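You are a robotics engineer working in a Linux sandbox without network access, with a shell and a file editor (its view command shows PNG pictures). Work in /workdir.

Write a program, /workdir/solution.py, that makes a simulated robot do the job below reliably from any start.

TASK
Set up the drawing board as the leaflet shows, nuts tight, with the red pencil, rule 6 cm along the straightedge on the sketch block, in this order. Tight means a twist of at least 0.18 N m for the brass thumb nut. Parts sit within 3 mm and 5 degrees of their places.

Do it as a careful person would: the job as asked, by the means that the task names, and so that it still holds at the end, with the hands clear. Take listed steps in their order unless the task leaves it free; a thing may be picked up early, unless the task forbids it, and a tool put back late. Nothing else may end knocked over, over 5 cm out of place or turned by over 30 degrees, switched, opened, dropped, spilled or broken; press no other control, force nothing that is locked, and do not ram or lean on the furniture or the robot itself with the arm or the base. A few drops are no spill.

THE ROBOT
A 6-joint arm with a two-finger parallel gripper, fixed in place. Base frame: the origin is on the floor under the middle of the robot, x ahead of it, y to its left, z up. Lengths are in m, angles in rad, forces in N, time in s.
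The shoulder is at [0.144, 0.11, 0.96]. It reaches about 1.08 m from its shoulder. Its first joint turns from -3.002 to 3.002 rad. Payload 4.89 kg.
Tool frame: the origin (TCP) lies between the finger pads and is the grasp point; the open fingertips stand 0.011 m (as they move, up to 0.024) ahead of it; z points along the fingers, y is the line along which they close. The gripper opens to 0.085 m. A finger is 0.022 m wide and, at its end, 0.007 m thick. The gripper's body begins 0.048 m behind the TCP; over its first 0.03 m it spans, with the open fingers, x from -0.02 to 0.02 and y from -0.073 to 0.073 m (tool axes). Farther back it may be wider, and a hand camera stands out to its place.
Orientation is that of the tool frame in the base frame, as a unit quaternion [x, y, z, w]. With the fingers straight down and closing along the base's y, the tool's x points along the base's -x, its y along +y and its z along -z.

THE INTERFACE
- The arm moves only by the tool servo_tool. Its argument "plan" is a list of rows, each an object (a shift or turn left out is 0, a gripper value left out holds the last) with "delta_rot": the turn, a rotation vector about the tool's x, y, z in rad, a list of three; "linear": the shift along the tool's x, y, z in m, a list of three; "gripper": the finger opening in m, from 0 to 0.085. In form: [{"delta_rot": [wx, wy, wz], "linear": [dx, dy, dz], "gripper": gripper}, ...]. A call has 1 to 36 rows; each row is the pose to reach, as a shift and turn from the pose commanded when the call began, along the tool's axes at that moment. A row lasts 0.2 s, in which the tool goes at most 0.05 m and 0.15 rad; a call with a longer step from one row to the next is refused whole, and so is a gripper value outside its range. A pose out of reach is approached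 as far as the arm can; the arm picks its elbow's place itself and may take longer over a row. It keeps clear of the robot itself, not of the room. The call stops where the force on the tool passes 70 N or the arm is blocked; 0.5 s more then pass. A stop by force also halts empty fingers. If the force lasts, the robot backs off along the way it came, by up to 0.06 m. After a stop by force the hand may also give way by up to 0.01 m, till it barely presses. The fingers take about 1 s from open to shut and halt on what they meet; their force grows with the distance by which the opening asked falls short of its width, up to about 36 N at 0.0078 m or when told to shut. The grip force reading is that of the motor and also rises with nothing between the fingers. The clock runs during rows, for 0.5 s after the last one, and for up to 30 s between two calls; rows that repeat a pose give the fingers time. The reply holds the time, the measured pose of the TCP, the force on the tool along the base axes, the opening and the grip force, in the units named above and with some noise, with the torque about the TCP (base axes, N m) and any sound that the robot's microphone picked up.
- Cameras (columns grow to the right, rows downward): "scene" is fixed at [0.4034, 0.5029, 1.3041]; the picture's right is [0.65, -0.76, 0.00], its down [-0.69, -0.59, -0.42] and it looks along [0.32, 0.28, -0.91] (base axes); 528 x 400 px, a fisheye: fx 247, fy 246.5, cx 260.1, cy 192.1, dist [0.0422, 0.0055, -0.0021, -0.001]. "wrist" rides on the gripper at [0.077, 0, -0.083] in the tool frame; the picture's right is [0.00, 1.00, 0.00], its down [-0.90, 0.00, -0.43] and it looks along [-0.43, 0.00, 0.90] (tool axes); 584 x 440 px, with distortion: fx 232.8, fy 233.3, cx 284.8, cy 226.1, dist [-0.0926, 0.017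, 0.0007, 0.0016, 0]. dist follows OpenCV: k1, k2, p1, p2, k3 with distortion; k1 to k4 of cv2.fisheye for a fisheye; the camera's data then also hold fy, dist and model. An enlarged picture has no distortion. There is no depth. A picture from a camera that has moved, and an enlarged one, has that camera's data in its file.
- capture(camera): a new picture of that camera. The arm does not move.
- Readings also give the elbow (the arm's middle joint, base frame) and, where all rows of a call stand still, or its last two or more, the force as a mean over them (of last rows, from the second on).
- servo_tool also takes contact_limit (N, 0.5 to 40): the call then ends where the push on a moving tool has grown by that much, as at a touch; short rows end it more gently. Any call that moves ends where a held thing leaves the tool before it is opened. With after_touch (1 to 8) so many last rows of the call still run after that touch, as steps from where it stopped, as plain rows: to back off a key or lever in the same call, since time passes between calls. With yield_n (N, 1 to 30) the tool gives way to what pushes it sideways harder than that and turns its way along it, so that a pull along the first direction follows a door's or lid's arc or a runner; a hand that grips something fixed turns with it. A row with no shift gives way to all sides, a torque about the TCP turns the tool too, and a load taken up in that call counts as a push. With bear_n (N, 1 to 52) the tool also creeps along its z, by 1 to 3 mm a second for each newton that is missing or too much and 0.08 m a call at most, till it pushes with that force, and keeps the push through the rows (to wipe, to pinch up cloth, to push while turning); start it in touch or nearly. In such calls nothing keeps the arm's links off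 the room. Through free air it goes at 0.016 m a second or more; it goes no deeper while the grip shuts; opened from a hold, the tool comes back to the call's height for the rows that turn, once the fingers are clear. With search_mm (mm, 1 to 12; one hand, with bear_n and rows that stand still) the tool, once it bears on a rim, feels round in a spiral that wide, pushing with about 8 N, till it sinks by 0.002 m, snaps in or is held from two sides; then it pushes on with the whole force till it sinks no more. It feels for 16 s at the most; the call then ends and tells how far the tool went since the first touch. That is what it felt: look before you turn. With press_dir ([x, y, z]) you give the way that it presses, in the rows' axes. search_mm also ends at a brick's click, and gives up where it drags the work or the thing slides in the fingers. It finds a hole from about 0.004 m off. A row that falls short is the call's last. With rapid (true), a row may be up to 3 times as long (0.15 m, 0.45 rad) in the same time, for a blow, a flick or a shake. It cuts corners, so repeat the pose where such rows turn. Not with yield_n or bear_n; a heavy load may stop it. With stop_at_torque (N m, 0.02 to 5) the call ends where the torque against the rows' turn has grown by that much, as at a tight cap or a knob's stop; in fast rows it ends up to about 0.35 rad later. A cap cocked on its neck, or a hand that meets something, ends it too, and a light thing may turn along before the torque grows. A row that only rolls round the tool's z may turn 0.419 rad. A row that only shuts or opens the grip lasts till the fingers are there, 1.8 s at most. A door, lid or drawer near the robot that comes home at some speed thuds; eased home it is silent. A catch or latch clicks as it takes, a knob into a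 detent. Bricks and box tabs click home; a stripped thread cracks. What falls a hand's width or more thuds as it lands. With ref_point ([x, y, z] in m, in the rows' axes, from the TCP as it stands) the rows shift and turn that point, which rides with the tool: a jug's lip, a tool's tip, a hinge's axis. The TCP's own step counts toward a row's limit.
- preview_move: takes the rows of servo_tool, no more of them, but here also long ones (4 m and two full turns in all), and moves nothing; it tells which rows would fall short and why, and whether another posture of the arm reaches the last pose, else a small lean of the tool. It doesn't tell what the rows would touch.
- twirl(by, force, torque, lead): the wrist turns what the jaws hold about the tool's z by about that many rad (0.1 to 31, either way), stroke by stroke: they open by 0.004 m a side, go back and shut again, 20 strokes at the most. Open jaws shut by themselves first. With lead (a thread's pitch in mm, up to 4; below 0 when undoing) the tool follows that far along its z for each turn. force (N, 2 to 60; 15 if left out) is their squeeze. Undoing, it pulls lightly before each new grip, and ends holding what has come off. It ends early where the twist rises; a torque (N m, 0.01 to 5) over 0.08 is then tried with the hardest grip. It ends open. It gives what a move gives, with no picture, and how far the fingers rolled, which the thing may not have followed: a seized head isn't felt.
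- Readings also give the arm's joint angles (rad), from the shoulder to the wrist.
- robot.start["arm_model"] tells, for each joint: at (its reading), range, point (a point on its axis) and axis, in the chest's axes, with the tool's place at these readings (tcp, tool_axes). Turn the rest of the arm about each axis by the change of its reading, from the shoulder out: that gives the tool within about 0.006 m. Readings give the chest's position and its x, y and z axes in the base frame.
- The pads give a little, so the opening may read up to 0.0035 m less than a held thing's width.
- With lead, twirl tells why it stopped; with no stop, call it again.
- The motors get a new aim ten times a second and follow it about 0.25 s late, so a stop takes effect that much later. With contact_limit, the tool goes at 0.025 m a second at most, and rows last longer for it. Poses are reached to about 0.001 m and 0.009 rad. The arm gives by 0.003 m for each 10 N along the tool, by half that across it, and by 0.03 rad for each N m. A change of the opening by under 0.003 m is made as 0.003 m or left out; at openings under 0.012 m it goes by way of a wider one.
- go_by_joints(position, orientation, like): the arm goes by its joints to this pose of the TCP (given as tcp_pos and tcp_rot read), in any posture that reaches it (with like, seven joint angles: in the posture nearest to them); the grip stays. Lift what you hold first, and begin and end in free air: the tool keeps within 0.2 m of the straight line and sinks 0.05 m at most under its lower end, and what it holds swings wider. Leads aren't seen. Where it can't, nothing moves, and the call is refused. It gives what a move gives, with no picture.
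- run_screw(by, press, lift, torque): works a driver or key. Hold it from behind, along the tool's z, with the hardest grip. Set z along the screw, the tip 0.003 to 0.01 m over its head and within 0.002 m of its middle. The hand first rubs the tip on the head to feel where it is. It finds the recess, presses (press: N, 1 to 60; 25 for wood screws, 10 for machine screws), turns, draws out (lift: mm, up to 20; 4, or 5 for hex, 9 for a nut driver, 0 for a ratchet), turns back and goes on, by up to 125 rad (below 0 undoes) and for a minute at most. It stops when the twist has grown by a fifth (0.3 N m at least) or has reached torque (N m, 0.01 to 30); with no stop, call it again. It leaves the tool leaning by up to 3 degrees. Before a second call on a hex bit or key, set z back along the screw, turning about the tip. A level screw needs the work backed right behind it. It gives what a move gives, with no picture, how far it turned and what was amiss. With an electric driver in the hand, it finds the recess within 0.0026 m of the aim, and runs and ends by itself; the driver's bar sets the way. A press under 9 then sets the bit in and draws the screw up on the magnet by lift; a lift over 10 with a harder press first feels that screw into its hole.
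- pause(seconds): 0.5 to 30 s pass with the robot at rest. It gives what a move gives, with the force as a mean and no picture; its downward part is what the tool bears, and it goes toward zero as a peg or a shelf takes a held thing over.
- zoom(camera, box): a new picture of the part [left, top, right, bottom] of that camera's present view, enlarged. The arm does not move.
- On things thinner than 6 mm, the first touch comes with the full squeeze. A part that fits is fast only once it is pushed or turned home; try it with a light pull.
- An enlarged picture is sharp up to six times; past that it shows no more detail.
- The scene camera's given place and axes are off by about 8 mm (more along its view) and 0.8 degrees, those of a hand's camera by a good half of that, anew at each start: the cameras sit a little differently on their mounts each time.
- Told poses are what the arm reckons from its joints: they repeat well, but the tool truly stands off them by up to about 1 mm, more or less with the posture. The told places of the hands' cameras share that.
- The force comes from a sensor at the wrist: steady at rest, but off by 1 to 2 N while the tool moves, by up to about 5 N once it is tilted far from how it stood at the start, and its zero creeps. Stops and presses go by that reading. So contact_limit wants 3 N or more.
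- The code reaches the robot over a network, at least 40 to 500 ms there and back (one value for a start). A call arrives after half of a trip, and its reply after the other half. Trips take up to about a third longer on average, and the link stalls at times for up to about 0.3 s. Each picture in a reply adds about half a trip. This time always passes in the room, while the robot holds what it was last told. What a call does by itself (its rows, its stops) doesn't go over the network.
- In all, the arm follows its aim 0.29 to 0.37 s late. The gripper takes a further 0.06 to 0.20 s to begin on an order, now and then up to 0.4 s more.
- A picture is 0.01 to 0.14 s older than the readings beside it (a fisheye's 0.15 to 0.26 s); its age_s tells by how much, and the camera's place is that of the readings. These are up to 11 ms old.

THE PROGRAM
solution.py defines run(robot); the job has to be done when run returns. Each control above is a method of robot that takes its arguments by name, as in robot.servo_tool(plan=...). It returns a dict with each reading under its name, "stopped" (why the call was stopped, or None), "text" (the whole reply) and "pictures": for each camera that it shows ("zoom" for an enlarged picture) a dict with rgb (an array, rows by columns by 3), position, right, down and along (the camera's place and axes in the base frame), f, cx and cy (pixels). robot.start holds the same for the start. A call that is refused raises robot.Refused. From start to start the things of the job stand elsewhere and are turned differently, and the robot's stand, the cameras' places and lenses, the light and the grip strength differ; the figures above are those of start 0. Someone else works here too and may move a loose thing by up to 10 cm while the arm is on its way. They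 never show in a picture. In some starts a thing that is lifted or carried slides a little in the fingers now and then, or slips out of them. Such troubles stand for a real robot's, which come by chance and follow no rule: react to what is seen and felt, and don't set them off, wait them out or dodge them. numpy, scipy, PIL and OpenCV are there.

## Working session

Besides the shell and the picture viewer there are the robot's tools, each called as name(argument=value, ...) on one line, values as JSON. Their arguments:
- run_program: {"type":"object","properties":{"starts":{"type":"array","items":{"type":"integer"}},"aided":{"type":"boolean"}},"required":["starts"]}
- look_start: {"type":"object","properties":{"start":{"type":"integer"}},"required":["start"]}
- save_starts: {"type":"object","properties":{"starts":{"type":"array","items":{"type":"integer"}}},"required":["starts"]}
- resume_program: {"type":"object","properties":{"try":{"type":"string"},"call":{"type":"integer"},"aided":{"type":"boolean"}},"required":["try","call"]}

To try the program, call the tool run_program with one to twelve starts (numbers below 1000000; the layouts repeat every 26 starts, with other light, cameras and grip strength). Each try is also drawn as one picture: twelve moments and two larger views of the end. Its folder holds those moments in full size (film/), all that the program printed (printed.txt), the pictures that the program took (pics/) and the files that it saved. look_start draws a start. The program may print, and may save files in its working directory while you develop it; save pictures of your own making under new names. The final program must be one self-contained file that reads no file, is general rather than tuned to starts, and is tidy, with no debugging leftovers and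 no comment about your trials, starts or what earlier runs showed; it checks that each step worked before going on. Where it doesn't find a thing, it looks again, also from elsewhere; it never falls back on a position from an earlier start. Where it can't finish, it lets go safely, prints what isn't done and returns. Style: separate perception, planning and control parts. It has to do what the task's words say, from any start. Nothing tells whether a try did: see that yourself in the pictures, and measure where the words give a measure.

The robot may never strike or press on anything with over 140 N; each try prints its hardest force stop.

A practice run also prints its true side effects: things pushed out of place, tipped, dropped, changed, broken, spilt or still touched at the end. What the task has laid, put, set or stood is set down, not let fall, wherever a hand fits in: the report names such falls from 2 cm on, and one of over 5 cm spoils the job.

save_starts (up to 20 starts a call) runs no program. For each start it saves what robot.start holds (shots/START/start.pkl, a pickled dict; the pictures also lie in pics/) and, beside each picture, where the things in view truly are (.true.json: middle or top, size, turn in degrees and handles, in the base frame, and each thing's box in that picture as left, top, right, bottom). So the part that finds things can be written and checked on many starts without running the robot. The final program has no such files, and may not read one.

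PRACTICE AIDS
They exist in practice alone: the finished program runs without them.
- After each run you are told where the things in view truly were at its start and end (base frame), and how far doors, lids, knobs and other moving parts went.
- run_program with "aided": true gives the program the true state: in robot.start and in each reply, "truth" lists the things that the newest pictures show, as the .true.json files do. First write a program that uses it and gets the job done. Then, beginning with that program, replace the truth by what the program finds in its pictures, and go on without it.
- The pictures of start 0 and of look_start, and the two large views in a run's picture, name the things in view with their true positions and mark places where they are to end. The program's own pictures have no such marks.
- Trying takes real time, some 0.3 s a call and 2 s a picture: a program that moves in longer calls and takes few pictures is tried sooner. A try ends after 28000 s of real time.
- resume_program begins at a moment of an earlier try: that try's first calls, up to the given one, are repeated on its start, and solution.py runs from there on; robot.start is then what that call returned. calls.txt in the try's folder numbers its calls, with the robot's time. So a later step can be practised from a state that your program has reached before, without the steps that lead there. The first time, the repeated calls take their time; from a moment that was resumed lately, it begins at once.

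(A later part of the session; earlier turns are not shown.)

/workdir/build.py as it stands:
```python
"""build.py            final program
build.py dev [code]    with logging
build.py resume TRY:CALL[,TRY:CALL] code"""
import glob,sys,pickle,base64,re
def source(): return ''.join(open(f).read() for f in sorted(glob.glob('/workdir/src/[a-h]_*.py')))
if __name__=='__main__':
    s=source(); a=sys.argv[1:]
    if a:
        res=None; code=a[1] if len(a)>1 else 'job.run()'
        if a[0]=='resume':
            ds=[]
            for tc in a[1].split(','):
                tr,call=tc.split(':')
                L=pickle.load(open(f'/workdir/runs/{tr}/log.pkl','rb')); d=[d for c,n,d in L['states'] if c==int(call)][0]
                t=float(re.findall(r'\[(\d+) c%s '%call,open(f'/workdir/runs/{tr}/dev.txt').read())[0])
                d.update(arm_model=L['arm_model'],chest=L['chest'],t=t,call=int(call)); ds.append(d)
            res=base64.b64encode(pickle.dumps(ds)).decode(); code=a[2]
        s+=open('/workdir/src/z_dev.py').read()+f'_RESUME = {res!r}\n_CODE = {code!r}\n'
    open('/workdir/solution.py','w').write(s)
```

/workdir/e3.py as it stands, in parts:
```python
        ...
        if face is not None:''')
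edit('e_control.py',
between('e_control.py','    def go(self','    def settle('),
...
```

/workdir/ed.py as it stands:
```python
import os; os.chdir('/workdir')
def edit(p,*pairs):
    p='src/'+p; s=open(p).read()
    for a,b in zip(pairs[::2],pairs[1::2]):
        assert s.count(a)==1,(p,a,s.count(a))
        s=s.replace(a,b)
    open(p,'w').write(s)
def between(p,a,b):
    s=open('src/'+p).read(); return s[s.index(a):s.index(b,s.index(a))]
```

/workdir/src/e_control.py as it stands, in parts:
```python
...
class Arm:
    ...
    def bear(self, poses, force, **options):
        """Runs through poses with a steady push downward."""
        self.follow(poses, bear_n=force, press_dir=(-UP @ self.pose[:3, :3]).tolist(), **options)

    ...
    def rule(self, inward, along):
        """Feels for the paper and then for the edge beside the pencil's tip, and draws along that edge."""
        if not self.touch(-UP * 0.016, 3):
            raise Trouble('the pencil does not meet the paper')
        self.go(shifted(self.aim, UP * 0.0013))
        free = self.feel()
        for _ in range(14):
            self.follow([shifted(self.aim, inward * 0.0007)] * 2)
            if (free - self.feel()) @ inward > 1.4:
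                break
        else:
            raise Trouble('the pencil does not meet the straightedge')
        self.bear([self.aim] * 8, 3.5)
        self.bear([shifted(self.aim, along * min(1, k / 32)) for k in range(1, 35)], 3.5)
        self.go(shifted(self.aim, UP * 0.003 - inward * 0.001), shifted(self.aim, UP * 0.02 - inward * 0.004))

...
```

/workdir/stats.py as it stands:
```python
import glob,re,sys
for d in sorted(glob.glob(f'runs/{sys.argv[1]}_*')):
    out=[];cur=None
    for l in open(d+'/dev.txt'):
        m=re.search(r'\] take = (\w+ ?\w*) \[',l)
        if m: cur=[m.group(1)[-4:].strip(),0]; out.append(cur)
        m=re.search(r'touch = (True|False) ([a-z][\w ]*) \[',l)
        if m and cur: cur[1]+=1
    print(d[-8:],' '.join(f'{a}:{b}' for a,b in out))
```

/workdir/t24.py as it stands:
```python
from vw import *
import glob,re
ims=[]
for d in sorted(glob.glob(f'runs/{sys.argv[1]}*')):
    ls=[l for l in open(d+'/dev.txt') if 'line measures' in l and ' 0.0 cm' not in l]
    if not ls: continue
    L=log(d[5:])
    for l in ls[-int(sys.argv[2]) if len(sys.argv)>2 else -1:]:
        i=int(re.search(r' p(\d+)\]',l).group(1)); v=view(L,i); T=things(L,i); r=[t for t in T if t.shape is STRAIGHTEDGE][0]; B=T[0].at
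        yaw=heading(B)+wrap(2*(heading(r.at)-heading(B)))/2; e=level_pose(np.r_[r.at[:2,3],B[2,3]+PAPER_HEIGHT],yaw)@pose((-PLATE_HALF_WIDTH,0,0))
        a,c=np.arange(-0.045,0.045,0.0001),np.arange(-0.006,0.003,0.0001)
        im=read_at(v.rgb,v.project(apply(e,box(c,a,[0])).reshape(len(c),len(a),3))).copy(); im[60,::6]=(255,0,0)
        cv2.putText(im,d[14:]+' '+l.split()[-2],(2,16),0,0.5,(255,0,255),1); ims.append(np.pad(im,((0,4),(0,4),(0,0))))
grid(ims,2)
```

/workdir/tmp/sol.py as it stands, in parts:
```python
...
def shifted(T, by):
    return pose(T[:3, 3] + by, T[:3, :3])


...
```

run_program(starts=[26,13,14,15,16,17,18])

```text
start 26: the program ran to its end; ended at 1055 s after 589 calls; force stops 0; side effects: none; picture: runs/022_start26/film.png
truly, at the start (base frame, m): sketch block middle [0.687, 0.658, 0.747], turned -117.0 degrees; steel straightedge middle [0.772, 0.39, 0.757], turned -90.0 degrees; brass peg middle [0.814, 0.16, 0.752], turned 96.0 degrees; brass peg middle [0.529, 0.113, 0.761], turned 155.0 degrees; brass thumb nut middle [0.589, 0.083, 0.742], turned -173.0 degrees; brass thumb nut middle [0.675, 0.116, 0.746], turned -171.0 degrees; red pencil middle [0.728, 0.17, 0.815], turned -90.0 degrees; beech drawing board middle [0.615, 0.39, 0.762], turned -90.0 degrees; ruling kit board middle [0.65, 0.42, 0.762], turned -90.0 degrees
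truly, at the end (base frame, m): sketch block middle [0.627, 0.39, 0.767], turned -90.0 degrees; steel straightedge middle [0.596, 0.391, 0.774], turned -90.0 degrees; brass peg middle [0.596, 0.288, 0.772], turned 80.0 degrees; brass thumb nut middle [0.7, 0.335, 0.782], turned -91.0 degrees; brass thumb nut middle [0.7, 0.445, 0.782], turned -160.0 degrees; red pencil middle [0.731, 0.172, 0.815], turned -90.0 degrees; beech drawing board middle [0.615, 0.39, 0.762], turned -90.0 degrees; ruling kit board middle [0.65, 0.42, 0.762], turned -90.0 degrees; drawing board leaflet middle [0.928, 0.42, 0.863], turned -90.0 degrees
Mishap: the straightedge left the fingers.
The line measures 6.2 cm.
The board is set up and the line is ruled.

start 13: the program ran to its end; ended at 1102 s after 624 calls; force stops 0; side effects: none; picture: runs/022_start13/film.png
truly, at the start (base frame, m): sketch block middle [0.73, 0.495, 0.747], turned -90.0 degrees; steel straightedge middle [0.872, 0.24, 0.757], turned -90.0 degrees; brass peg middle [0.624, 0.085, 0.761], turned 106.0 degrees; brass peg middle [0.924, -0.007, 0.752], turned 70.0 degrees; brass thumb nut middle [0.686, -0.045, 0.746], turned -121.0 degrees; brass thumb nut middle [0.788, 0.055, 0.746], turned -42.0 degrees; red pencil middle [0.828, 0.02, 0.815], turned -90.0 degrees
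truly, at the end (base frame, m): sketch block middle [0.727, 0.24, 0.767], turned -90.0 degrees; steel straightedge middle [0.696, 0.241, 0.774], turned -90.0 degrees; brass peg middle [0.696, 0.344, 0.772], turned 121.0 degrees; brass peg middle [0.695, 0.138, 0.772], turned 53.0 degrees; brass thumb nut middle [0.799, 0.185, 0.782], turned -146.0 degrees; brass thumb nut middle [0.8, 0.295, 0.782], turned -52.0 degrees; red pencil middle [0.832, 0.022, 0.815], turned -150.0 degrees; beech drawing board middle [0.715, 0.24, 0.762], turned -90.0 degrees; ruling kit board middle [0.75, 0.27, 0.762], turned -90.0 degrees; drawing board leaflet middle [1.028, 0.27, 0.863], turned -90.0 degrees
The line measures 4.9 cm.
The line measures 6.3 cm.
The board is set up and the line is ruled.

start 14: the program ran to its end; ended at 1049 s after 549 calls; force stops 0; side effects: none; picture: runs/022_start14/film.png
truly, at the start (base frame, m): sketch block middle [0.719, 0.641, 0.747], turned -7.0 degrees; steel straightedge middle [0.872, 0.34, 0.757], turned -90.0 degrees; brass peg middle [0.689, 0.115, 0.761], turned 159.0 degrees; brass peg middle [0.78, 0.089, 0.761], turned 113.0 degrees; brass thumb nut middle [0.89, 0.112, 0.746], turned 171.0 degrees; brass thumb nut middle [0.9, 0.065, 0.746], turned -37.0 degrees; red pencil middle [0.828, 0.12, 0.815], turned -90.0 degrees; beech drawing board middle [0.715, 0.34, 0.762], turned -90.0 degrees
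truly, at the end (base frame, m): sketch block middle [0.727, 0.34, 0.767], turned -90.0 degrees; steel straightedge middle [0.696, 0.341, 0.774], turned -90.0 degrees; brass peg middle [0.696, 0.444, 0.772], turned -171.0 degrees; brass peg middle [0.695, 0.238, 0.772], turned 143.0 degrees; brass thumb nut middle [0.8, 0.395, 0.782], turned -151.0 degrees; brass thumb nut middle [0.8, 0.285, 0.782], turned -47.0 degrees; red pencil middle [0.828, 0.119, 0.815], turned -90.0 degrees; beech drawing board middle [0.715, 0.34, 0.762], turned -90.0 degrees; ruling kit board middle [0.75, 0.37, 0.762], turned -90.0 degrees; drawing board leaflet middle [1.028, 0.37, 0.863], turned -90.0 degrees
The line measures 6.2 cm.
The board is set up and the line is ruled.

start 15: the program ran to its end; ended at 1321 s after 584 calls; force stops 0; side effects: none; picture: runs/022_start15/film.png
truly, at the start (base frame, m): sketch block middle [0.65, 0.625, 0.747], turned -109.0 degrees; steel straightedge middle [0.779, 0.226, 0.755], turned -87.0 degrees; brass peg middle [0.776, 0.086, 0.761], turned -149.0 degrees; brass peg middle [0.561, 0.097, 0.761], turned -72.0 degrees; brass thumb nut middle [0.692, 0.026, 0.737], turned 59.0 degrees; brass thumb nut middle [0.504, 0.029, 0.739], turned 174.0 degrees; red pencil middle [0.728, 0.12, 0.815], turned -90.0 degrees
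truly, at the end (base frame, m): sketch block middle [0.627, 0.34, 0.767], turned -90.0 degrees; steel straightedge middle [0.596, 0.339, 0.774], turned -90.0 degrees; brass peg middle [0.596, 0.237, 0.771], turned -149.0 degrees; brass peg middle [0.596, 0.443, 0.771], turned -42.0 degrees; brass thumb nut middle [0.701, 0.394, 0.782], turned -33.0 degrees; brass thumb nut middle [0.7, 0.284, 0.782], turned -97.0 degrees; red pencil middle [0.732, 0.12, 0.815], turned -90.0 degrees; beech drawing board middle [0.616, 0.34, 0.762], turned -90.0 degrees; ruling kit board middle [0.65, 0.37, 0.762], turned -90.0 degrees
The line measures 6.2 cm.
The board is set up and the line is ruled.

start 16: the program ran to its end; ended at 1064 s after 548 calls; force stops 0; side effects: none; picture: runs/022_start16/film.png
truly, at the start (base frame, m): sketch block middle [0.539, 0.533, 0.747], turned 178.0 degrees; steel straightedge middle [0.772, 0.29, 0.757], turned -90.0 degrees; brass peg middle [0.48, -0.017, 0.752], turned 113.0 degrees; brass peg middle [0.512, 0.134, 0.761], turned 32.0 degrees; brass thumb nut middle [0.692, 0.121, 0.746], turned 132.0 degrees; brass thumb nut middle [0.492, 0.037, 0.746], turned 104.0 degrees; red pencil middle [0.728, 0.07, 0.815], turned -90.0 degrees; beech drawing board middle [0.615, 0.29, 0.762], turned -90.0 degrees; ruling kit board middle [0.65, 0.32, 0.762], turned -90.0 degrees
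truly, at the end (base frame, m): sketch block middle [0.628, 0.291, 0.767], turned -90.0 degrees; steel straightedge middle [0.596, 0.291, 0.774], turned -90.0 degrees; brass peg middle [0.596, 0.188, 0.772], turned 112.0 degrees; brass thumb nut middle [0.7, 0.345, 0.782], turned -153.0 degrees; brass thumb nut middle [0.7, 0.235, 0.782], turned 90.0 degrees; red pencil middle [0.732, 0.071, 0.815], turned -90.0 degrees; beech drawing board middle [0.615, 0.29, 0.762], turned -90.0 degrees; ruling kit board middle [0.65, 0.32, 0.762], turned -90.0 degrees; drawing board leaflet middle [0.935, 0.324, 0.863], turned -90.0 degrees
The line measures 6.1 cm.
The board is set up and the line is ruled.

start 17: the program ran to its end; ended at 1164 s after 616 calls; force stops 0; side effects: none; picture: runs/022_start17/film.png
truly, at the start (base frame, m): sketch block middle [0.68, 0.595, 0.747], turned -90.0 degrees; steel straightedge middle [0.822, 0.34, 0.757], turned -90.0 degrees; brass peg middle [0.661, 0.49, 0.761], turned 158.0 degrees; brass peg middle [0.646, 0.058, 0.761], turned 6.0 degrees; brass thumb nut middle [0.546, 0.179, 0.746], turned 95.0 degrees; brass thumb nut middle [0.785, 0.068, 0.746], turned 96.0 degrees; red pencil middle [0.778, 0.12, 0.815], turned -90.0 degrees; beech drawing board middle [0.665, 0.34, 0.762], turned -90.0 degrees; ruling kit board middle [0.7, 0.37, 0.762], turned -90.0 degrees
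truly, at the end (base frame, m): sketch block middle [0.677, 0.34, 0.767], turned -90.0 degrees; steel straightedge middle [0.646, 0.341, 0.774], turned -90.0 degrees; brass peg middle [0.646, 0.443, 0.772], turned -174.0 degrees; brass peg middle [0.645, 0.237, 0.772], turned 17.0 degrees; brass thumb nut middle [0.75, 0.394, 0.782], turned 71.0 degrees; brass thumb nut middle [0.749, 0.284, 0.782], turned 10.0 degrees; red pencil middle [0.782, 0.122, 0.815], turned -90.0 degrees; beech drawing board middle [0.664, 0.34, 0.762], turned -90.0 degrees; ruling kit board middle [0.7, 0.37, 0.762], turned -90.0 degrees; drawing board leaflet middle [0.978, 0.37, 0.863], turned -90.0 degrees
The line measures 6.1 cm.
The board is set up and the line is ruled.

start 18: the program ran to its end; ended at 1265 s after 542 calls; force stops 0; side effects: none; picture: runs/022_start18/film.png
truly, at the start (base frame, m): sketch block middle [0.64, 0.58, 0.747], turned 97.0 degrees; steel straightedge middle [0.772, 0.29, 0.757], turned -90.0 degrees; brass peg middle [0.484, 0.031, 0.752], turned 177.0 degrees; brass peg middle [0.482, 0.256, 0.752], turned 108.0 degrees; brass thumb nut middle [0.611, -0.006, 0.746], turned -78.0 degrees; brass thumb nut middle [0.773, -0.005, 0.746], turned 120.0 degrees; red pencil middle [0.728, 0.07, 0.815], turned -90.0 degrees
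truly, at the end (base frame, m): sketch block middle [0.628, 0.29, 0.767], turned -90.0 degrees; steel straightedge middle [0.596, 0.291, 0.774], turned -90.0 degrees; brass peg middle [0.596, 0.188, 0.772], turned 177.0 degrees; brass peg middle [0.596, 0.393, 0.772], turned 132.0 degrees; brass thumb nut middle [0.7, 0.235, 0.782], turned -136.0 degrees; brass thumb nut middle [0.7, 0.345, 0.782], turned 97.0 degrees; red pencil middle [0.728, 0.072, 0.815], turned -90.0 degrees; beech drawing board middle [0.615, 0.29, 0.762], turned -90.0 degrees; ruling kit board middle [0.65, 0.32, 0.762], turned -90.0 degrees; drawing board leaflet middle [0.933, 0.293, 0.863], turned -89.0 degrees
The line measures 6.2 cm.
The board is set up and the line is ruled.
```

```bash
cd /workdir; python3 t24.py 022 2; awk '/rule_line >/{f=1} f' runs/022_start13/dev.txt | grep -v "track_b\|examine\|survey" | cut -c1-190 | sed -n 3,52p; for s in 26 16; do grep "examine = peg" runs/022_start$s/dev.txt | tail -3; done
```

```text
[851 c472 p205] return_pencil = True
[861 c481 p211] take > slope 2>0 open 0.025 yaw -0>-0 grasp [  0.    0.  107.2]
[870 c486 p212] touch = False [0.8273 0.0192 0.8498]
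[874 c488 p212] take = red pencil [ 136.6 -219.3  -15.9] lean 1.6 yaw 0.4 s0.93 w 0.0108 load [ -0.4568  -0.     107.3479]
[882 c490 p213] regard s0.94 shift [-0.0511  0.0052 -0.2448] turn [ 0. -0. -0.]
[886 c492 p213]    servo_tool stopped in row 10: the force on the tool changed by as much  [0.6698, 0.2097, 0.8711] F [0.6, 1.7, 1.8] M [-0.25, 0.06, -0.03] w 0.0108 {}
[886 c492 p213] touch = True red pencil [-25.1 -31.8   5.4] lean 0.2 yaw -45.3
[888 c494 p213]    pause  [0.6697, 0.2098, 0.8721] F [0.47, 1.67, 1.21] M [-0.22, 0.06, -0.03] w 0.0108 {}
[890 c496 p213]    pause  [0.6697, 0.2098, 0.8721] F [0.51, 1.64, 1.25] M [-0.23, 0.05, -0.03] w 0.0108 {}
[893 c498 p213]    pause  [0.6707, 0.2093, 0.8717] F [0.29, 1.4, 1.3] M [-0.23, 0.03, -0.04] w 0.0108 {}
[895 c500 p213]    pause  [0.6718, 0.21, 0.8718] F [-0.35, 1.55, 1.18] M [-0.24, -0.01, -0.04] w 0.0108 {}
[897 c502 p213]    pause  [0.6718, 0.2099, 0.8718] F [-0.28, 1.49, 1.15] M [-0.23, -0.04, -0.04] w 0.0108 {}
[900 c504 p213]    pause  [0.6728, 0.2094, 0.8719] F [-0.82, 2.04, 0.95] M [-0.3, 0.07, -0.05] w 0.0108 {}
[902 c506 p213]    pause  [0.6734, 0.209, 0.8725] F [-1.28, 1.85, 0.55] M [-0.22, 0.18, -0.05] w 0.0108 {}
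[904 c507 p213]    servo_tool  [0.6732, 0.2099, 0.871] F [-1.37, 1.57, 2.63] M [-0.28, 0.2, -0.04] w 0.0108 {}
[912 c508 p213]    servo_tool  [0.674, 0.2718, 0.871] F [-1.33, -0.45, 4.37] M [-0.29, 0.09, -0.05] w 0.0108 {}
[913 c509 p213] park > red pencil [ 136.8 -219.7  -15.9] lean 0.0 yaw -14.5
[923 c512 p214] regard s0.93 shift [-0.2658  0.4541 -0.7709] turn [-0.  -0.1 -0. ]
[938 c516 p214]    servo_tool stopped in row 23: the force on the tool changed by as much  [0.8307, 0.0206, 0.85] F [0.7, 1.5, 1.2] M [-0.22, 0.07, -0.04] w 0.0108 {}
[938 c516 p214] touch = True red pencil [ 137.6 -218.8  -15. ] lean 0.2 yaw -14.3
[942 c518 p214] touch = False [0.8307 0.0206 0.8795]
[943 c519 p214] rule_line = False
[943 c519 p214] rule_line > 
[959 c535 p225] PRINT The line measures 4.9 cm.
[971 c543 p229] return_pencil > 
[982 c552 p235] return_pencil = True
[992 c561 p241] take > slope 2>0 open 0.025 yaw 30>30 grasp [  0.    0.  107.2]
[1001 c566 p242] touch = False [0.8319 0.0179 0.8501]
[1005 c568 p242] take = red pencil [ 137.3 -218.   -15.9] lean 2.2 yaw 0.4 s0.87 w 0.0108 load [  0.1244   0.     107.1982]
[1012 c570 p243] regard s0.93 shift [0.393  0.1476 0.0693] turn [-0.   0.2 -0. ]
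[1017 c572 p243]    servo_tool stopped in row 12: the force on the tool changed by as much  [0.6706, 0.2097, 0.871] F [0.6, 0.6, 0.7] M [-0.08, 0.06, -0.05] w 0.0108 {}
[1017 c572 p243] touch = True red pencil [-23.9 -30.7   5.1] lean 0.3 yaw -74.8
[1019 c574 p243]    pause  [0.6703, 0.2096, 0.8719] F [0.35, 0.98, 0.48] M [-0.11, 0.04, -0.05] w 0.0108 {}
[1022 c576 p243]    pause  [0.6713, 0.2092, 0.8717] F [0.56, 0.94, 0.48] M [-0.15, 0.04, -0.05] w 0.0108 {}
[1024 c578 p243]    pause  [0.6713, 0.2092, 0.8717] F [0.53, 0.97, 0.46] M [-0.15, 0.05, -0.05] w 0.0108 {}
[1026 c580 p243]    pause  [0.6728, 0.2096, 0.8715] F [0.36, 2.21, 0.41] M [-0.34, 0.16, -0.05] w 0.0108 {}
[1028 c582 p243]    pause  [0.6728, 0.2097, 0.8716] F [0.36, 2.23, 0.46] M [-0.33, 0.11, -0.06] w 0.0108 {}
[1031 c584 p243]    pause  [0.6733, 0.2093, 0.8718] F [-0.86, 2.93, 0.54] M [-0.33, 0.27, -0.05] w 0.0108 {}
[1033 c586 p243]    pause  [0.6743, 0.2091, 0.8717] F [-2.51, 2.06, 0.65] M [-0.25, 0.25, -0.04] w 0.0108 {}
[1035 c587 p243]    servo_tool  [0.6746, 0.209, 0.871] F [-2.52, 1.39, 2.5] M [-0.17, 0.32, -0.05] w 0.0108 {}
[1043 c588 p243]    servo_tool  [0.675, 0.2722, 0.8709] F [-1.38, 0.46, 2.85] M [-0.24, 0.25, -0.06] w 0.0108 {}
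[1044 c589 p243] park > red pencil [ 136.8 -219.8  -15.9] lean 0.0 yaw -44.5
[1054 c592 p244] regard s0.93 shift [ 0.6121  0.3858 -0.0868] turn [-0.   0.3  0. ]
[1070 c596 p244]    servo_tool stopped in row 26: the force on the tool changed by as much  [0.8302, 0.0199, 0.8499] F [0.6, 1.7, 1.8] M [-0.27, 0.08, -0.06] w 0.0108 {}
[1070 c596 p244] touch = True red pencil [ 136.9 -220.   -15.9] lean 0.2 yaw -44.8
[1074 c598 p244] touch = False [0.8299 0.02   0.8795]
[1075 c599 p244] rule_line = False
[1075 c599 p244] rule_line > 
[1090 c615 p255] PRINT The line measures 6.3 cm.
[1090 c615 p255] rule_line = True
[786 c412 p162] examine = peg [  0.  102.9  -9.9] lean 0.0 yaw 30.8 s0.82
[820 c441 p181] examine = peg [ 219.3 -231.1  -29. ] lean 0.0 yaw -3.2 s0.88
[890 c484 p200] examine = peg [   0.3 -103.1   -9.7] lean 0.0 yaw -15.8 s0.87
[775 c372 p148] examine = peg [ -0.  103.  -10.2] lean 0.0 yaw 29.5 s0.87
[815 c401 p167] examine = peg [-114.9 -307.9  -29. ] lean 0.0 yaw -1.5 s0.92
[884 c443 p186] examine = peg [   0.5 -102.8   -9.7] lean 0.0 yaw -2.1 s0.88
```

View /workdir/tmp/v.png

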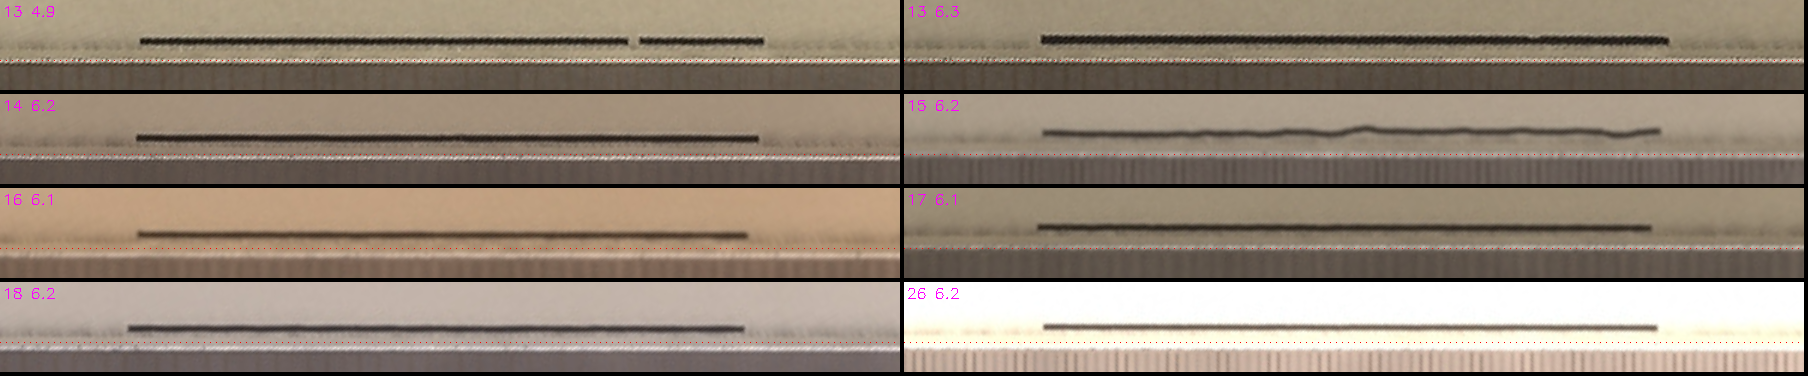

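View /workdir/runs/022_start16/film.png

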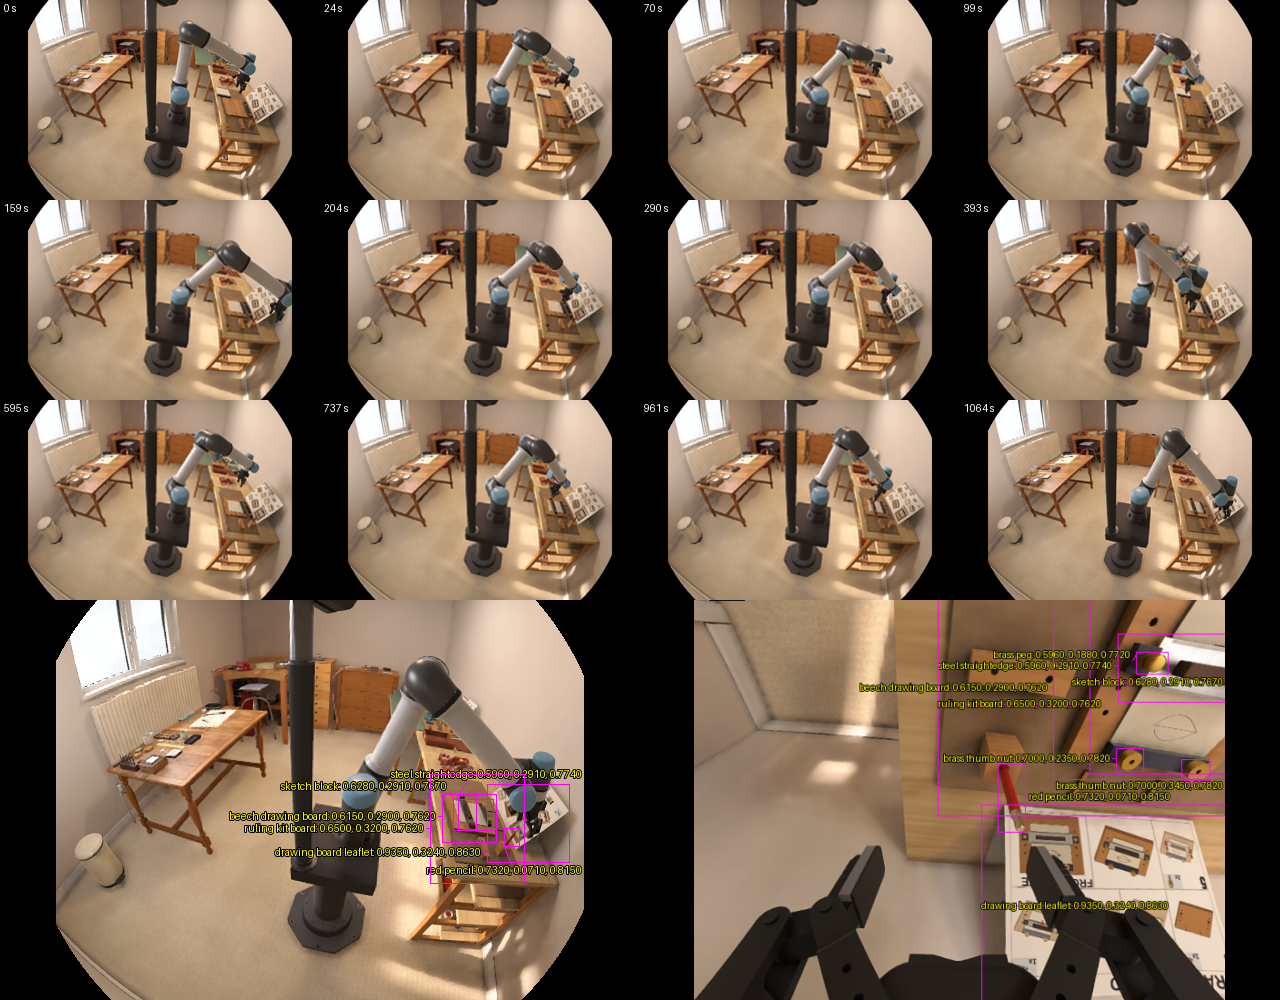

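```bash
cd /workdir && for s in 15 14 16 17 18 26; do echo $s; awk '/rule_line >/{f=1} f' runs/022_start$s/dev.txt | grep "pause\|servo_tool  \|touch = True" | cut -c1-130 | awk 'NR<=2{print} {a[NR]=$0} END{for(i=NR-5;i<NR;i++)print a[i]}'; done; python3 stats.py 022 | tail -30
```

```text
15
[1229 c534 p233] touch = True red pencil [-24.9 -31.2   5.1] lean 0.3 yaw -45.3
[1232 c536 p233]    pause  [0.5708, 0.3075, 0.8724] F [0.33, -0.37, 0.18] M [0.04, 0.04, 0.02] w 0.0109 {}
[1240 c542 p233]    pause  [0.5727, 0.307, 0.8721] F [0.12, -0.56, 0.37] M [0.07, 0.03, 0.0] w 0.0109 {}
[1242 c544 p233]    pause  [0.5738, 0.3069, 0.873] F [-0.46, -0.12, 0.24] M [0.04, 0.1, 0.0] w 0.0109 {}
[1245 c546 p233]    pause  [0.5745, 0.307, 0.8731] F [-1.1, -0.13, 0.77] M [0.02, 0.14, 0.03] w 0.0109 {}
[1247 c547 p233]    servo_tool  [0.5745, 0.307, 0.8713] F [-0.48, -0.34, 2.25] M [0.02, 0.04, -0.01] w 0.0109 {}
[1255 c548 p233]    servo_tool  [0.5745, 0.3698, 0.8712] F [0.05, -1.82, 3.01] M [0.03, 0.04, 0.02] w 0.0109 {}
14
[957 c497 p213] touch = True red pencil [-25.8 -30.8   4.7] lean 0.3 yaw -45.0
[960 c499 p213]    pause  [0.6692, 0.3097, 0.8728] F [0.37, -0.43, 1.17] M [0.09, 0.06, 0.01] w 0.0108 {}
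[970 c507 p213]    pause  [0.672, 0.3094, 0.8728] F [-0.55, -0.44, 1.39] M [-0.02, 0.01, 0.01] w 0.0108 {}
[972 c509 p213]    pause  [0.672, 0.3094, 0.8728] F [-0.38, -0.47, 1.41] M [0.09, -0.03, 0.01] w 0.0108 {}
[975 c511 p213]    pause  [0.6733, 0.3096, 0.8729] F [-2.14, -0.42, 0.5] M [0.02, 0.07, 0.0] w 0.0108 {}
[978 c512 p213]    servo_tool  [0.6729, 0.3098, 0.8718] F [-1.35, -0.47, 2.69] M [0.06, -0.01, 0.01] w 0.0108 {}
[985 c513 p213]    servo_tool  [0.6733, 0.3726, 0.872] F [-1.66, -1.86, 3.35] M [-0.04, 0.09, 0.01] w 0.0108 {}
16
[967 c494 p213] touch = True red pencil [-25.3 -31.8   5.1] lean 0.2 yaw -45.0
[969 c496 p213]    pause  [0.5705, 0.2582, 0.8726] F [-0.45, 0.35, 0.11] M [-0.05, -0.1, 0.0] w 0.0109 {}
[982 c506 p213]    pause  [0.5734, 0.2576, 0.8725] F [-1.58, 0.08, -0.23] M [-0.08, -0.09, -0.01] w 0.0109 {}
[985 c508 p213]    pause  [0.574, 0.2581, 0.8732] F [-1.28, 0.06, -0.11] M [-0.04, -0.06, 0.0] w 0.0109 {}
[988 c510 p213]    pause  [0.5746, 0.2583, 0.8731] F [-2.33, -0.06, -0.13] M [-0.04, 0.03, 0.0] w 0.0109 {}
[990 c511 p213]    servo_tool  [0.5748, 0.2584, 0.8718] F [-2.5, -0.28, 2.87] M [0.03, 0.06, 0.0] w 0.0109 {}
[998 c512 p213]    servo_tool  [0.5748, 0.3204, 0.8716] F [-1.99, -1.75, 3.92] M [-0.1, 0.06, 0.01] w 0.0109 {}
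17
[1069 c562 p250] touch = True red pencil [-25.2 -31.2   5.5] lean 0.3 yaw -44.8
[1071 c564 p250]    pause  [0.6181, 0.3076, 0.8726] F [0.05, -0.15, -1.13] M [0.03, 0.0, -0.02] w 0.0108 {}
[1084 c574 p250]    pause  [0.6218, 0.3077, 0.8723] F [-1.3, 0.09, -0.83] M [-0.01, 0.08, -0.04] w 0.0108 {}
[1086 c576 p250]    pause  [0.6218, 0.3077, 0.8722] F [-1.17, 0.06, -0.91] M [0.0, 0.1, -0.04] w 0.0108 {}
[1089 c578 p250]    pause  [0.6228, 0.3077, 0.8729] F [-2.17, -0.06, -0.39] M [0.01, 0.21, -0.04] w 0.0108 {}
[1092 c579 p250]    servo_tool  [0.6229, 0.3078, 0.8714] F [-2.16, -0.46, 2.97] M [0.0, 0.21, -0.04] w 0.0108 {}
[1099 c580 p250]    servo_tool  [0.6233, 0.37, 0.8715] F [-0.96, -2.31, 3.05] M [-0.08, 0.15, -0.03] w 0.0108 {}
18
[1151 c489 p213] touch = True red pencil [-25.5 -30.6   5.3] lean 0.4 yaw -45.0
[1154 c491 p213]    pause  [0.5695, 0.2595, 0.8721] F [-0.06, 0.18, 0.37] M [-0.02, 0.03, 0.03] w 0.0108 {}
[1167 c499 p213]    pause  [0.5716, 0.2588, 0.8719] F [-0.19, 0.38, 0.13] M [-0.06, -0.04, 0.03] w 0.0108 {}
[1170 c501 p213]    pause  [0.5724, 0.2591, 0.8723] F [-0.71, 0.43, 0.16] M [-0.05, 0.09, 0.02] w 0.0108 {}
[1173 c503 p213]    pause  [0.573, 0.2582, 0.8721] F [-1.55, 0.71, -0.03] M [-0.02, 0.14, 0.02] w 0.0108 {}
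[1176 c504 p213]    servo_tool  [0.5736, 0.2588, 0.8711] F [-1.94, 0.3, 2.82] M [0.1, 0.26, 0.03] w 0.0108 {}
[1184 c505 p213]    servo_tool  [0.5737, 0.3212, 0.8709] F [-1.11, -1.61, 2.57] M [0.02, 0.16, 0.02] w 0.0108 {}
26
[964 c533 p227] touch = True red pencil [-24.6 -30.9   5.1] lean 0.2 yaw -44.8
[966 c535 p227]    pause  [0.5703, 0.3601, 0.873] F [1.09, 0.25, 0.34] M [-0.05, 0.14, 0.01] w 0.0109 {}
[978 c545 p227]    pause  [0.5733, 0.3598, 0.8737] F [0.37, 0.47, 0.13] M [-0.05, 0.15, 0.0] w 0.0109 {}
[980 c547 p227]    pause  [0.5741, 0.3601, 0.8735] F [0.01, 0.22, 0.05] M [-0.01, 0.24, 0.01] w 0.0109 {}
[982 c549 p227]    pause  [0.5745, 0.3596, 0.8734] F [-0.85, 0.89, -0.26] M [0.03, 0.33, 0.0] w 0.0109 {}
[985 c550 p227]    servo_tool  [0.5746, 0.36, 0.8721] F [-0.99, 0.51, 3.28] M [-0.03, 0.33, 0.02] w 0.0109 {}
[992 c551 p227]    servo_tool  [0.5749, 0.4224, 0.8721] F [-0.72, -1.38, 2.73] M [-0.21, 0.28, 0.01] w 0.0109 {}
_start13 lock:1 nut:1 nut:1 edge:1 peg:2 peg:2 ncil:2 ncil:2
_start14 lock:1 nut:1 nut:1 edge:1 peg:2 peg:2 ncil:2
_start15 lock:1 nut:1 nut:1 edge:1 peg:2 peg:2 ncil:2
_start16 lock:1 nut:1 nut:1 edge:1 peg:2 peg:2 ncil:2
_start17 lock:1 nut:1 nut:1 edge:1 peg:2 peg:4 peg:2 ncil:2
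_start18 lock:1 nut:1 nut:1 edge:1 peg:2 peg:2 ncil:2
_start26 lock:1 nut:1 nut:1 edge:0 edge:1 peg:2 peg:2 ncil:2
```

```bash
cd /workdir && python3 - <<'E'
from ed import *
edit('e_control.py',"@ inward > 1.4:","@ inward > 1.5:",
"""        self.bear([self.aim] * 8, 3.5)
        self.bear([shifted(self.aim, along * min(1, k / 32)) for k in range(1, 35)], 3.5)
""",
"""        push = float(np.clip(4 + free[2], 2.5, 6.5))
        self.bear([self.aim] * 8, push)
        self.bear([shifted(self.aim, along * min(1, k / 32) + inward * 0.0007 * min(1, k / 3)) for k in range(1, 35)], push)
""")
edit('e_control.py',
"""        self.bear([shifted(self.aim, along * min(1, k / 32) + inward * 0.0007 * min(1, k / 3)) for k in range(1, 35)], push)
""",
"""        stroke = [along * min(1, k / 32) + inward * 0.0007 * min(1, k / 3) for k in range(1, 35)]
        self.bear([shifted(self.aim, shift) for shift in stroke], push)
""")
E
python3 build.py dev "_DROP.update({'thumb nut':1,'peg':1,'red pencil':2}); job.run()"
```

```text
(no output)
```

run_program(starts=[53,54,55,56,57,58,59,60])

```text
start 53: the program ran to its end; ended at 1676 s after 840 calls; force stops 0; side effects: none; picture: runs/023_start53/film.png
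truly, at the start (base frame, m): sketch block middle [0.686, 0.519, 0.747], turned -171.0 degrees; steel straightedge middle [0.872, 0.24, 0.757], turned -90.0 degrees; brass peg middle [0.706, -0.068, 0.752], turned 179.0 degrees; brass peg middle [0.895, -0.037, 0.761], turned 73.0 degrees; brass thumb nut middle [0.797, -0.035, 0.746], turned 30.0 degrees; brass thumb nut middle [0.767, 0.08, 0.746], turned 111.0 degrees; red pencil middle [0.828, 0.02, 0.815], turned -90.0 degrees; beech drawing board middle [0.715, 0.24, 0.762], turned -90.0 degrees; ruling kit board middle [0.75, 0.27, 0.762], turned -90.0 degrees
truly, at the end (base frame, m): sketch block middle [0.726, 0.24, 0.767], turned -90.0 degrees; steel straightedge middle [0.695, 0.241, 0.774], turned -90.0 degrees; brass peg middle [0.696, 0.138, 0.772], turned 75.0 degrees; brass thumb nut middle [0.8, 0.186, 0.782], turned -20.0 degrees; brass thumb nut middle [0.799, 0.296, 0.782], turned -47.0 degrees; red pencil middle [0.832, 0.021, 0.815], turned 121.0 degrees; beech drawing board middle [0.714, 0.241, 0.762], turned -90.0 degrees; ruling kit board middle [0.75, 0.27, 0.762], turned -90.0 degrees; drawing board leaflet middle [1.033, 0.282, 0.863], turned -89.0 degrees
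Mishap: forced drop.
Mishap: forced drop.
Mishap: forced drop.
Mishap: forced drop.
The line measures 6.1 cm.
The board is set up and the line is ruled.

start 54: the program ran to its end; ended at 1811 s after 920 calls; force stops 0; side effects: none; picture: runs/023_start54/film.png
truly, at the start (base frame, m): sketch block middle [0.585, 0.623, 0.747], turned 12.0 degrees; steel straightedge middle [0.722, 0.34, 0.757], turned -90.0 degrees; brass peg middle [0.626, 0.146, 0.761], turned 66.0 degrees; brass peg middle [0.464, 0.127, 0.761], turned 39.0 degrees; brass thumb nut middle [0.725, 0.088, 0.746], turned 68.0 degrees; brass thumb nut middle [0.539, 0.172, 0.746], turned 119.0 degrees; red pencil middle [0.678, 0.12, 0.815], turned -90.0 degrees; beech drawing board middle [0.565, 0.34, 0.762], turned -90.0 degrees; ruling kit board middle [0.6, 0.37, 0.762], turned -90.0 degrees
truly, at the end (base frame, m): sketch block middle [0.577, 0.338, 0.767], turned -90.0 degrees; steel straightedge middle [0.547, 0.34, 0.774], turned -90.0 degrees; brass peg middle [0.547, 0.443, 0.772], turned -14.0 degrees; brass peg middle [0.546, 0.237, 0.772], turned 52.0 degrees; brass thumb nut middle [0.65, 0.284, 0.782], turned -51.0 degrees; brass thumb nut middle [0.651, 0.394, 0.782], turned 107.0 degrees; red pencil middle [0.679, 0.121, 0.815], turned -169.0 degrees; beech drawing board middle [0.565, 0.339, 0.762], turned -90.0 degrees; ruling kit board middle [0.6, 0.37, 0.762], turned -90.0 degrees; drawing board leaflet middle [0.885, 0.353, 0.863], turned -90.0 degrees
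Mishap: forced drop.
Mishap: forced drop.
Mishap: forced drop.
Mishap: forced drop.
The line measures 6.1 cm.
The board is set up and the line is ruled.

start 55: the program ran to its end; ended at 3083 s after 1144 calls; force stops 0; side effects: none; picture: runs/023_start55/film.png
truly, at the start (base frame, m): sketch block middle [0.668, 0.62, 0.747], turned -59.0 degrees; steel straightedge middle [0.872, 0.34, 0.757], turned -90.0 degrees; brass peg middle [0.758, 0.169, 0.761], turned 47.0 degrees; brass peg middle [0.655, 0.156, 0.761], turned -121.0 degrees; brass thumb nut middle [0.761, 0.032, 0.742], turned 177.0 degrees; brass thumb nut middle [0.824, 0.03, 0.739], turned 86.0 degrees; red pencil middle [0.828, 0.12, 0.815], turned -90.0 degrees; beech drawing board middle [0.715, 0.34, 0.762], turned -90.0 degrees
truly, at the end (base frame, m): sketch block middle [0.722, 0.339, 0.767], turned -90.0 degrees; steel straightedge middle [0.691, 0.339, 0.774], turned -90.0 degrees; brass peg middle [0.691, 0.236, 0.772], turned 105.0 degrees; brass peg middle [0.691, 0.442, 0.772], turned -122.0 degrees; brass thumb nut middle [0.794, 0.393, 0.782], turned -39.0 degrees; brass thumb nut middle [0.794, 0.283, 0.782], turned 153.0 degrees; red pencil middle [0.832, 0.118, 0.815], turned -90.0 degrees; beech drawing board middle [0.709, 0.338, 0.762], turned -90.0 degrees; ruling kit board middle [0.75, 0.37, 0.762], turned -90.0 degrees; drawing board leaflet middle [1.032, 0.352, 0.863], turned -90.0 degrees
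Mishap: forced drop.
Mishap: the thumb nut left the fingers.
Mishap: forced drop.
Mishap: the peg left the fingers.
Mishap: the peg left the fingers.
Mishap: forced drop.
Mishap: forced drop.
The line measures 2.2 cm.
The line measures 6.2 cm.
The board is set up and the line is ruled.

start 56: the program ran to its end; ended at 615 s after 263 calls; force stops 0; side effects: none; picture: runs/023_start56/film.png
truly, at the start (base frame, m): sketch block middle [0.705, 0.594, 0.747], turned -99.0 degrees; steel straightedge middle [0.872, 0.29, 0.757], turned -90.0 degrees; brass peg middle [0.871, 0.105, 0.761], turned 21.0 degrees; brass peg middle [0.788, 0.015, 0.761], turned -147.0 degrees; brass thumb nut middle [0.621, -0.005, 0.746], turned -164.0 degrees; red pencil middle [0.828, 0.07, 0.815], turned -90.0 degrees
truly, at the end (base frame, m): sketch block middle [0.728, 0.29, 0.767], turned -90.0 degrees; steel straightedge middle [0.872, 0.29, 0.757], turned -90.0 degrees; brass peg middle [0.871, 0.105, 0.761], turned 20.0 degrees; brass peg middle [0.788, 0.015, 0.761], turned -147.0 degrees; brass thumb nut middle [0.8, 0.345, 0.782], turned 159.0 degrees; brass thumb nut middle [0.841, 0.19, 0.752], turned -163.0 degrees; red pencil middle [0.828, 0.069, 0.815], turned -90.0 degrees; drawing board leaflet middle [1.027, 0.313, 0.863], turned -90.0 degrees; ruling kit board middle [0.75, 0.32, 0.762], turned -90.0 degrees; beech drawing board middle [0.715, 0.29, 0.762], turned -90.0 degrees
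Mishap: forced drop.
Mishap: the hand does not get at the thumb nut.
Mishap: the hand does not get at the thumb nut.
Mishap: the hand does not get at the thumb nut.
Stopped: the hand does not get at the thumb nut. Not done: the second thumb nut tight; the straightedge over the ringed holes; the first peg through its lug; the second peg through its lug; the ruled line; the pencil back in its holder.

start 57: the program ran to its end; ended at 1759 s after 951 calls; force stops 0; side effects: none; picture: runs/023_start57/film.png
truly, at the start (base frame, m): sketch block middle [0.704, 0.471, 0.747], turned 87.0 degrees; steel straightedge middle [0.872, 0.24, 0.757], turned -90.0 degrees; brass peg middle [0.876, 0.073, 0.761], turned 41.0 degrees; brass peg middle [0.711, 0.087, 0.761], turned 95.0 degrees; brass thumb nut middle [0.666, -0.032, 0.746], turned 97.0 degrees; brass thumb nut middle [0.825, -0.038, 0.746], turned -139.0 degrees; red pencil middle [0.828, 0.02, 0.815], turned -90.0 degrees
truly, at the end (base frame, m): sketch block middle [0.727, 0.24, 0.767], turned -90.0 degrees; steel straightedge middle [0.696, 0.241, 0.774], turned -90.0 degrees; brass peg middle [0.696, 0.138, 0.772], turned 43.0 degrees; brass peg middle [0.696, 0.343, 0.772], turned -51.0 degrees; brass thumb nut middle [0.8, 0.185, 0.782], turned 73.0 degrees; brass thumb nut middle [0.8, 0.295, 0.782], turned -175.0 degrees; red pencil middle [0.831, 0.021, 0.815], turned 120.0 degrees; beech drawing board middle [0.715, 0.24, 0.762], turned -90.0 degrees; ruling kit board middle [0.75, 0.27, 0.762], turned -90.0 degrees; drawing board leaflet middle [1.028, 0.27, 0.863], turned -90.0 degrees
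Mishap: forced drop.
Mishap: the thumb nut left the fingers.
Mishap: forced drop.
Mishap: the peg left the fingers.
Mishap: forced drop.
Mishap: forced drop.
The line measures 6.2 cm.
The board is set up and the line is ruled.

start 58: the program ran to its end; ended at 1114 s after 614 calls; force stops 0; side effects: ruling peg0 on the floor; picture: runs/023_start58/film.png
truly, at the start (base frame, m): sketch block middle [0.809, 0.461, 0.747], turned -101.0 degrees; steel straightedge middle [0.872, 0.19, 0.757], turned -90.0 degrees; brass peg middle [0.63, -0.001, 0.761], turned -142.0 degrees; brass peg middle [0.638, -0.108, 0.761], turned 36.0 degrees; brass thumb nut middle [0.786, -0.071, 0.746], turned -23.0 degrees; brass thumb nut middle [0.847, 0.038, 0.746], turned -100.0 degrees; red pencil middle [0.828, -0.03, 0.815], turned -90.0 degrees
truly, at the end (base frame, m): sketch block middle [0.728, 0.189, 0.767], turned -90.0 degrees; steel straightedge middle [0.696, 0.19, 0.774], turned -90.0 degrees; brass peg middle [0.696, 0.293, 0.771], turned 126.0 degrees; brass thumb nut middle [0.8, 0.245, 0.782], turned -29.0 degrees; brass thumb nut middle [0.8, 0.135, 0.782], turned -74.0 degrees; red pencil middle [0.828, -0.031, 0.815], turned -90.0 degrees; beech drawing board middle [0.715, 0.19, 0.762], turned -90.0 degrees; ruling kit board middle [0.75, 0.22, 0.762], turned -90.0 degrees; drawing board leaflet middle [1.033, 0.195, 0.863], turned -90.0 degrees
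Mishap: forced drop.
Mishap: forced drop.
Mishap: no peg is to be seen.
Mishap: no peg is to be seen.
Mishap: no peg is to be seen.
Stopped: no peg is to be seen. Not done: the second peg through its lug; the ruled line; the pencil back in its holder.

start 59: the program ran to its end; ended at 3302 s after 1736 calls; force stops 0; side effects: none; picture: runs/023_start59/film.png
truly, at the start (base frame, m): sketch block middle [0.639, 0.593, 0.747], turned -101.0 degrees; steel straightedge middle [0.772, 0.29, 0.757], turned -90.0 degrees; brass peg middle [0.492, 0.05, 0.761], turned 5.0 degrees; brass peg middle [0.741, 0.036, 0.761], turned 72.0 degrees; brass thumb nut middle [0.742, -0.021, 0.739], turned 142.0 degrees; brass thumb nut middle [0.65, -0.019, 0.741], turned -106.0 degrees; red pencil middle [0.728, 0.07, 0.815], turned -90.0 degrees; beech drawing board middle [0.615, 0.29, 0.762], turned -90.0 degrees; ruling kit board middle [0.65, 0.32, 0.762], turned -90.0 degrees
truly, at the end (base frame, m): sketch block middle [0.63, 0.294, 0.767], turned -90.0 degrees; steel straightedge middle [0.597, 0.292, 0.774], turned -90.0 degrees; brass peg middle [0.597, 0.396, 0.771], turned -175.0 degrees; brass peg middle [0.598, 0.19, 0.771], turned 164.0 degrees; brass thumb nut middle [0.702, 0.349, 0.782], turned -138.0 degrees; brass thumb nut middle [0.703, 0.239, 0.782], turned -8.0 degrees; red pencil middle [0.74, 0.074, 0.868], turned -178.0 degrees; ruling kit board middle [0.652, 0.324, 0.762], turned -89.0 degrees; beech drawing board middle [0.618, 0.293, 0.762], turned -90.0 degrees; drawing board leaflet middle [0.931, 0.323, 0.863], turned -89.0 degrees
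Mishap: forced drop.
Mishap: forced drop.
Mishap: forced drop.
Mishap: forced drop.
Mishap: the red pencil left the fingers.
Mishap: the red pencil does not go home.
While clearing up: the red pencil does not go home.
While clearing up: the red pencil does not go home.
Mishap: the red pencil does not go home.
While clearing up: the red pencil does not go home.
While clearing up: there is no room for the red pencil.
Mishap: the red pencil is not where it was.
Mishap: the red pencil is not to be seen.
Mishap: the red pencil is not where it was.
Mishap: a move fell short (out of reach).
Mishap: the red pencil does not go home.
While clearing up: the red pencil does not go home.
Mishap: the red pencil does not go home.
While clearing up: a move fell short (out of reach).
ll('zoom', camera='wrist', box=[int(v) for v in (*corner, *(corner + share * lens.size))])
  File "solution.py", line 1280, in call
    return getattr(self.robot, name)(**arguments)
           ~~~~~~~~~~~~~~~~~~~~~~~~~^^^^^^^^^^^^^
  File "solution.py", line 1893, in f
    if _ST['t'] > 3300: raise SystemError('time cap')
                        ^^^^^^^^^^^^^^^^^^^^^^^^^^^^^
SystemError: time cap

start 60: the program ran to its end; ended at 1342 s after 760 calls; force stops 0; side effects: none; picture: runs/023_start60/film.png
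truly, at the start (base frame, m): sketch block middle [0.61, 0.487, 0.747], turned -109.0 degrees; steel straightedge middle [0.722, 0.24, 0.757], turned -90.0 degrees; brass peg middle [0.553, 0.07, 0.761], turned -38.0 degrees; brass peg middle [0.646, 0.04, 0.761], turned -82.0 degrees; brass thumb nut middle [0.49, 0.073, 0.746], turned -112.0 degrees; brass thumb nut middle [0.6, -0.057, 0.746], turned 85.0 degrees; red pencil middle [0.678, 0.02, 0.815], turned -90.0 degrees
truly, at the end (base frame, m): sketch block middle [0.578, 0.24, 0.767], turned -90.0 degrees; steel straightedge middle [0.546, 0.24, 0.774], turned -90.0 degrees; brass peg middle [0.546, 0.137, 0.772], turned -119.0 degrees; brass peg middle [0.547, 0.343, 0.772], turned -21.0 degrees; brass thumb nut middle [0.65, 0.294, 0.782], turned -143.0 degrees; brass thumb nut middle [0.65, 0.184, 0.782], turned 116.0 degrees; red pencil middle [0.682, 0.019, 0.815], turned -163.0 degrees; drawing board leaflet middle [0.882, 0.283, 0.863], turned -90.0 degrees
Mishap: forced drop.
Mishap: forced drop.
Mishap: forced drop.
Mishap: forced drop.
The line measures 6.1 cm.
The board is set up and the line is ruled.
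```

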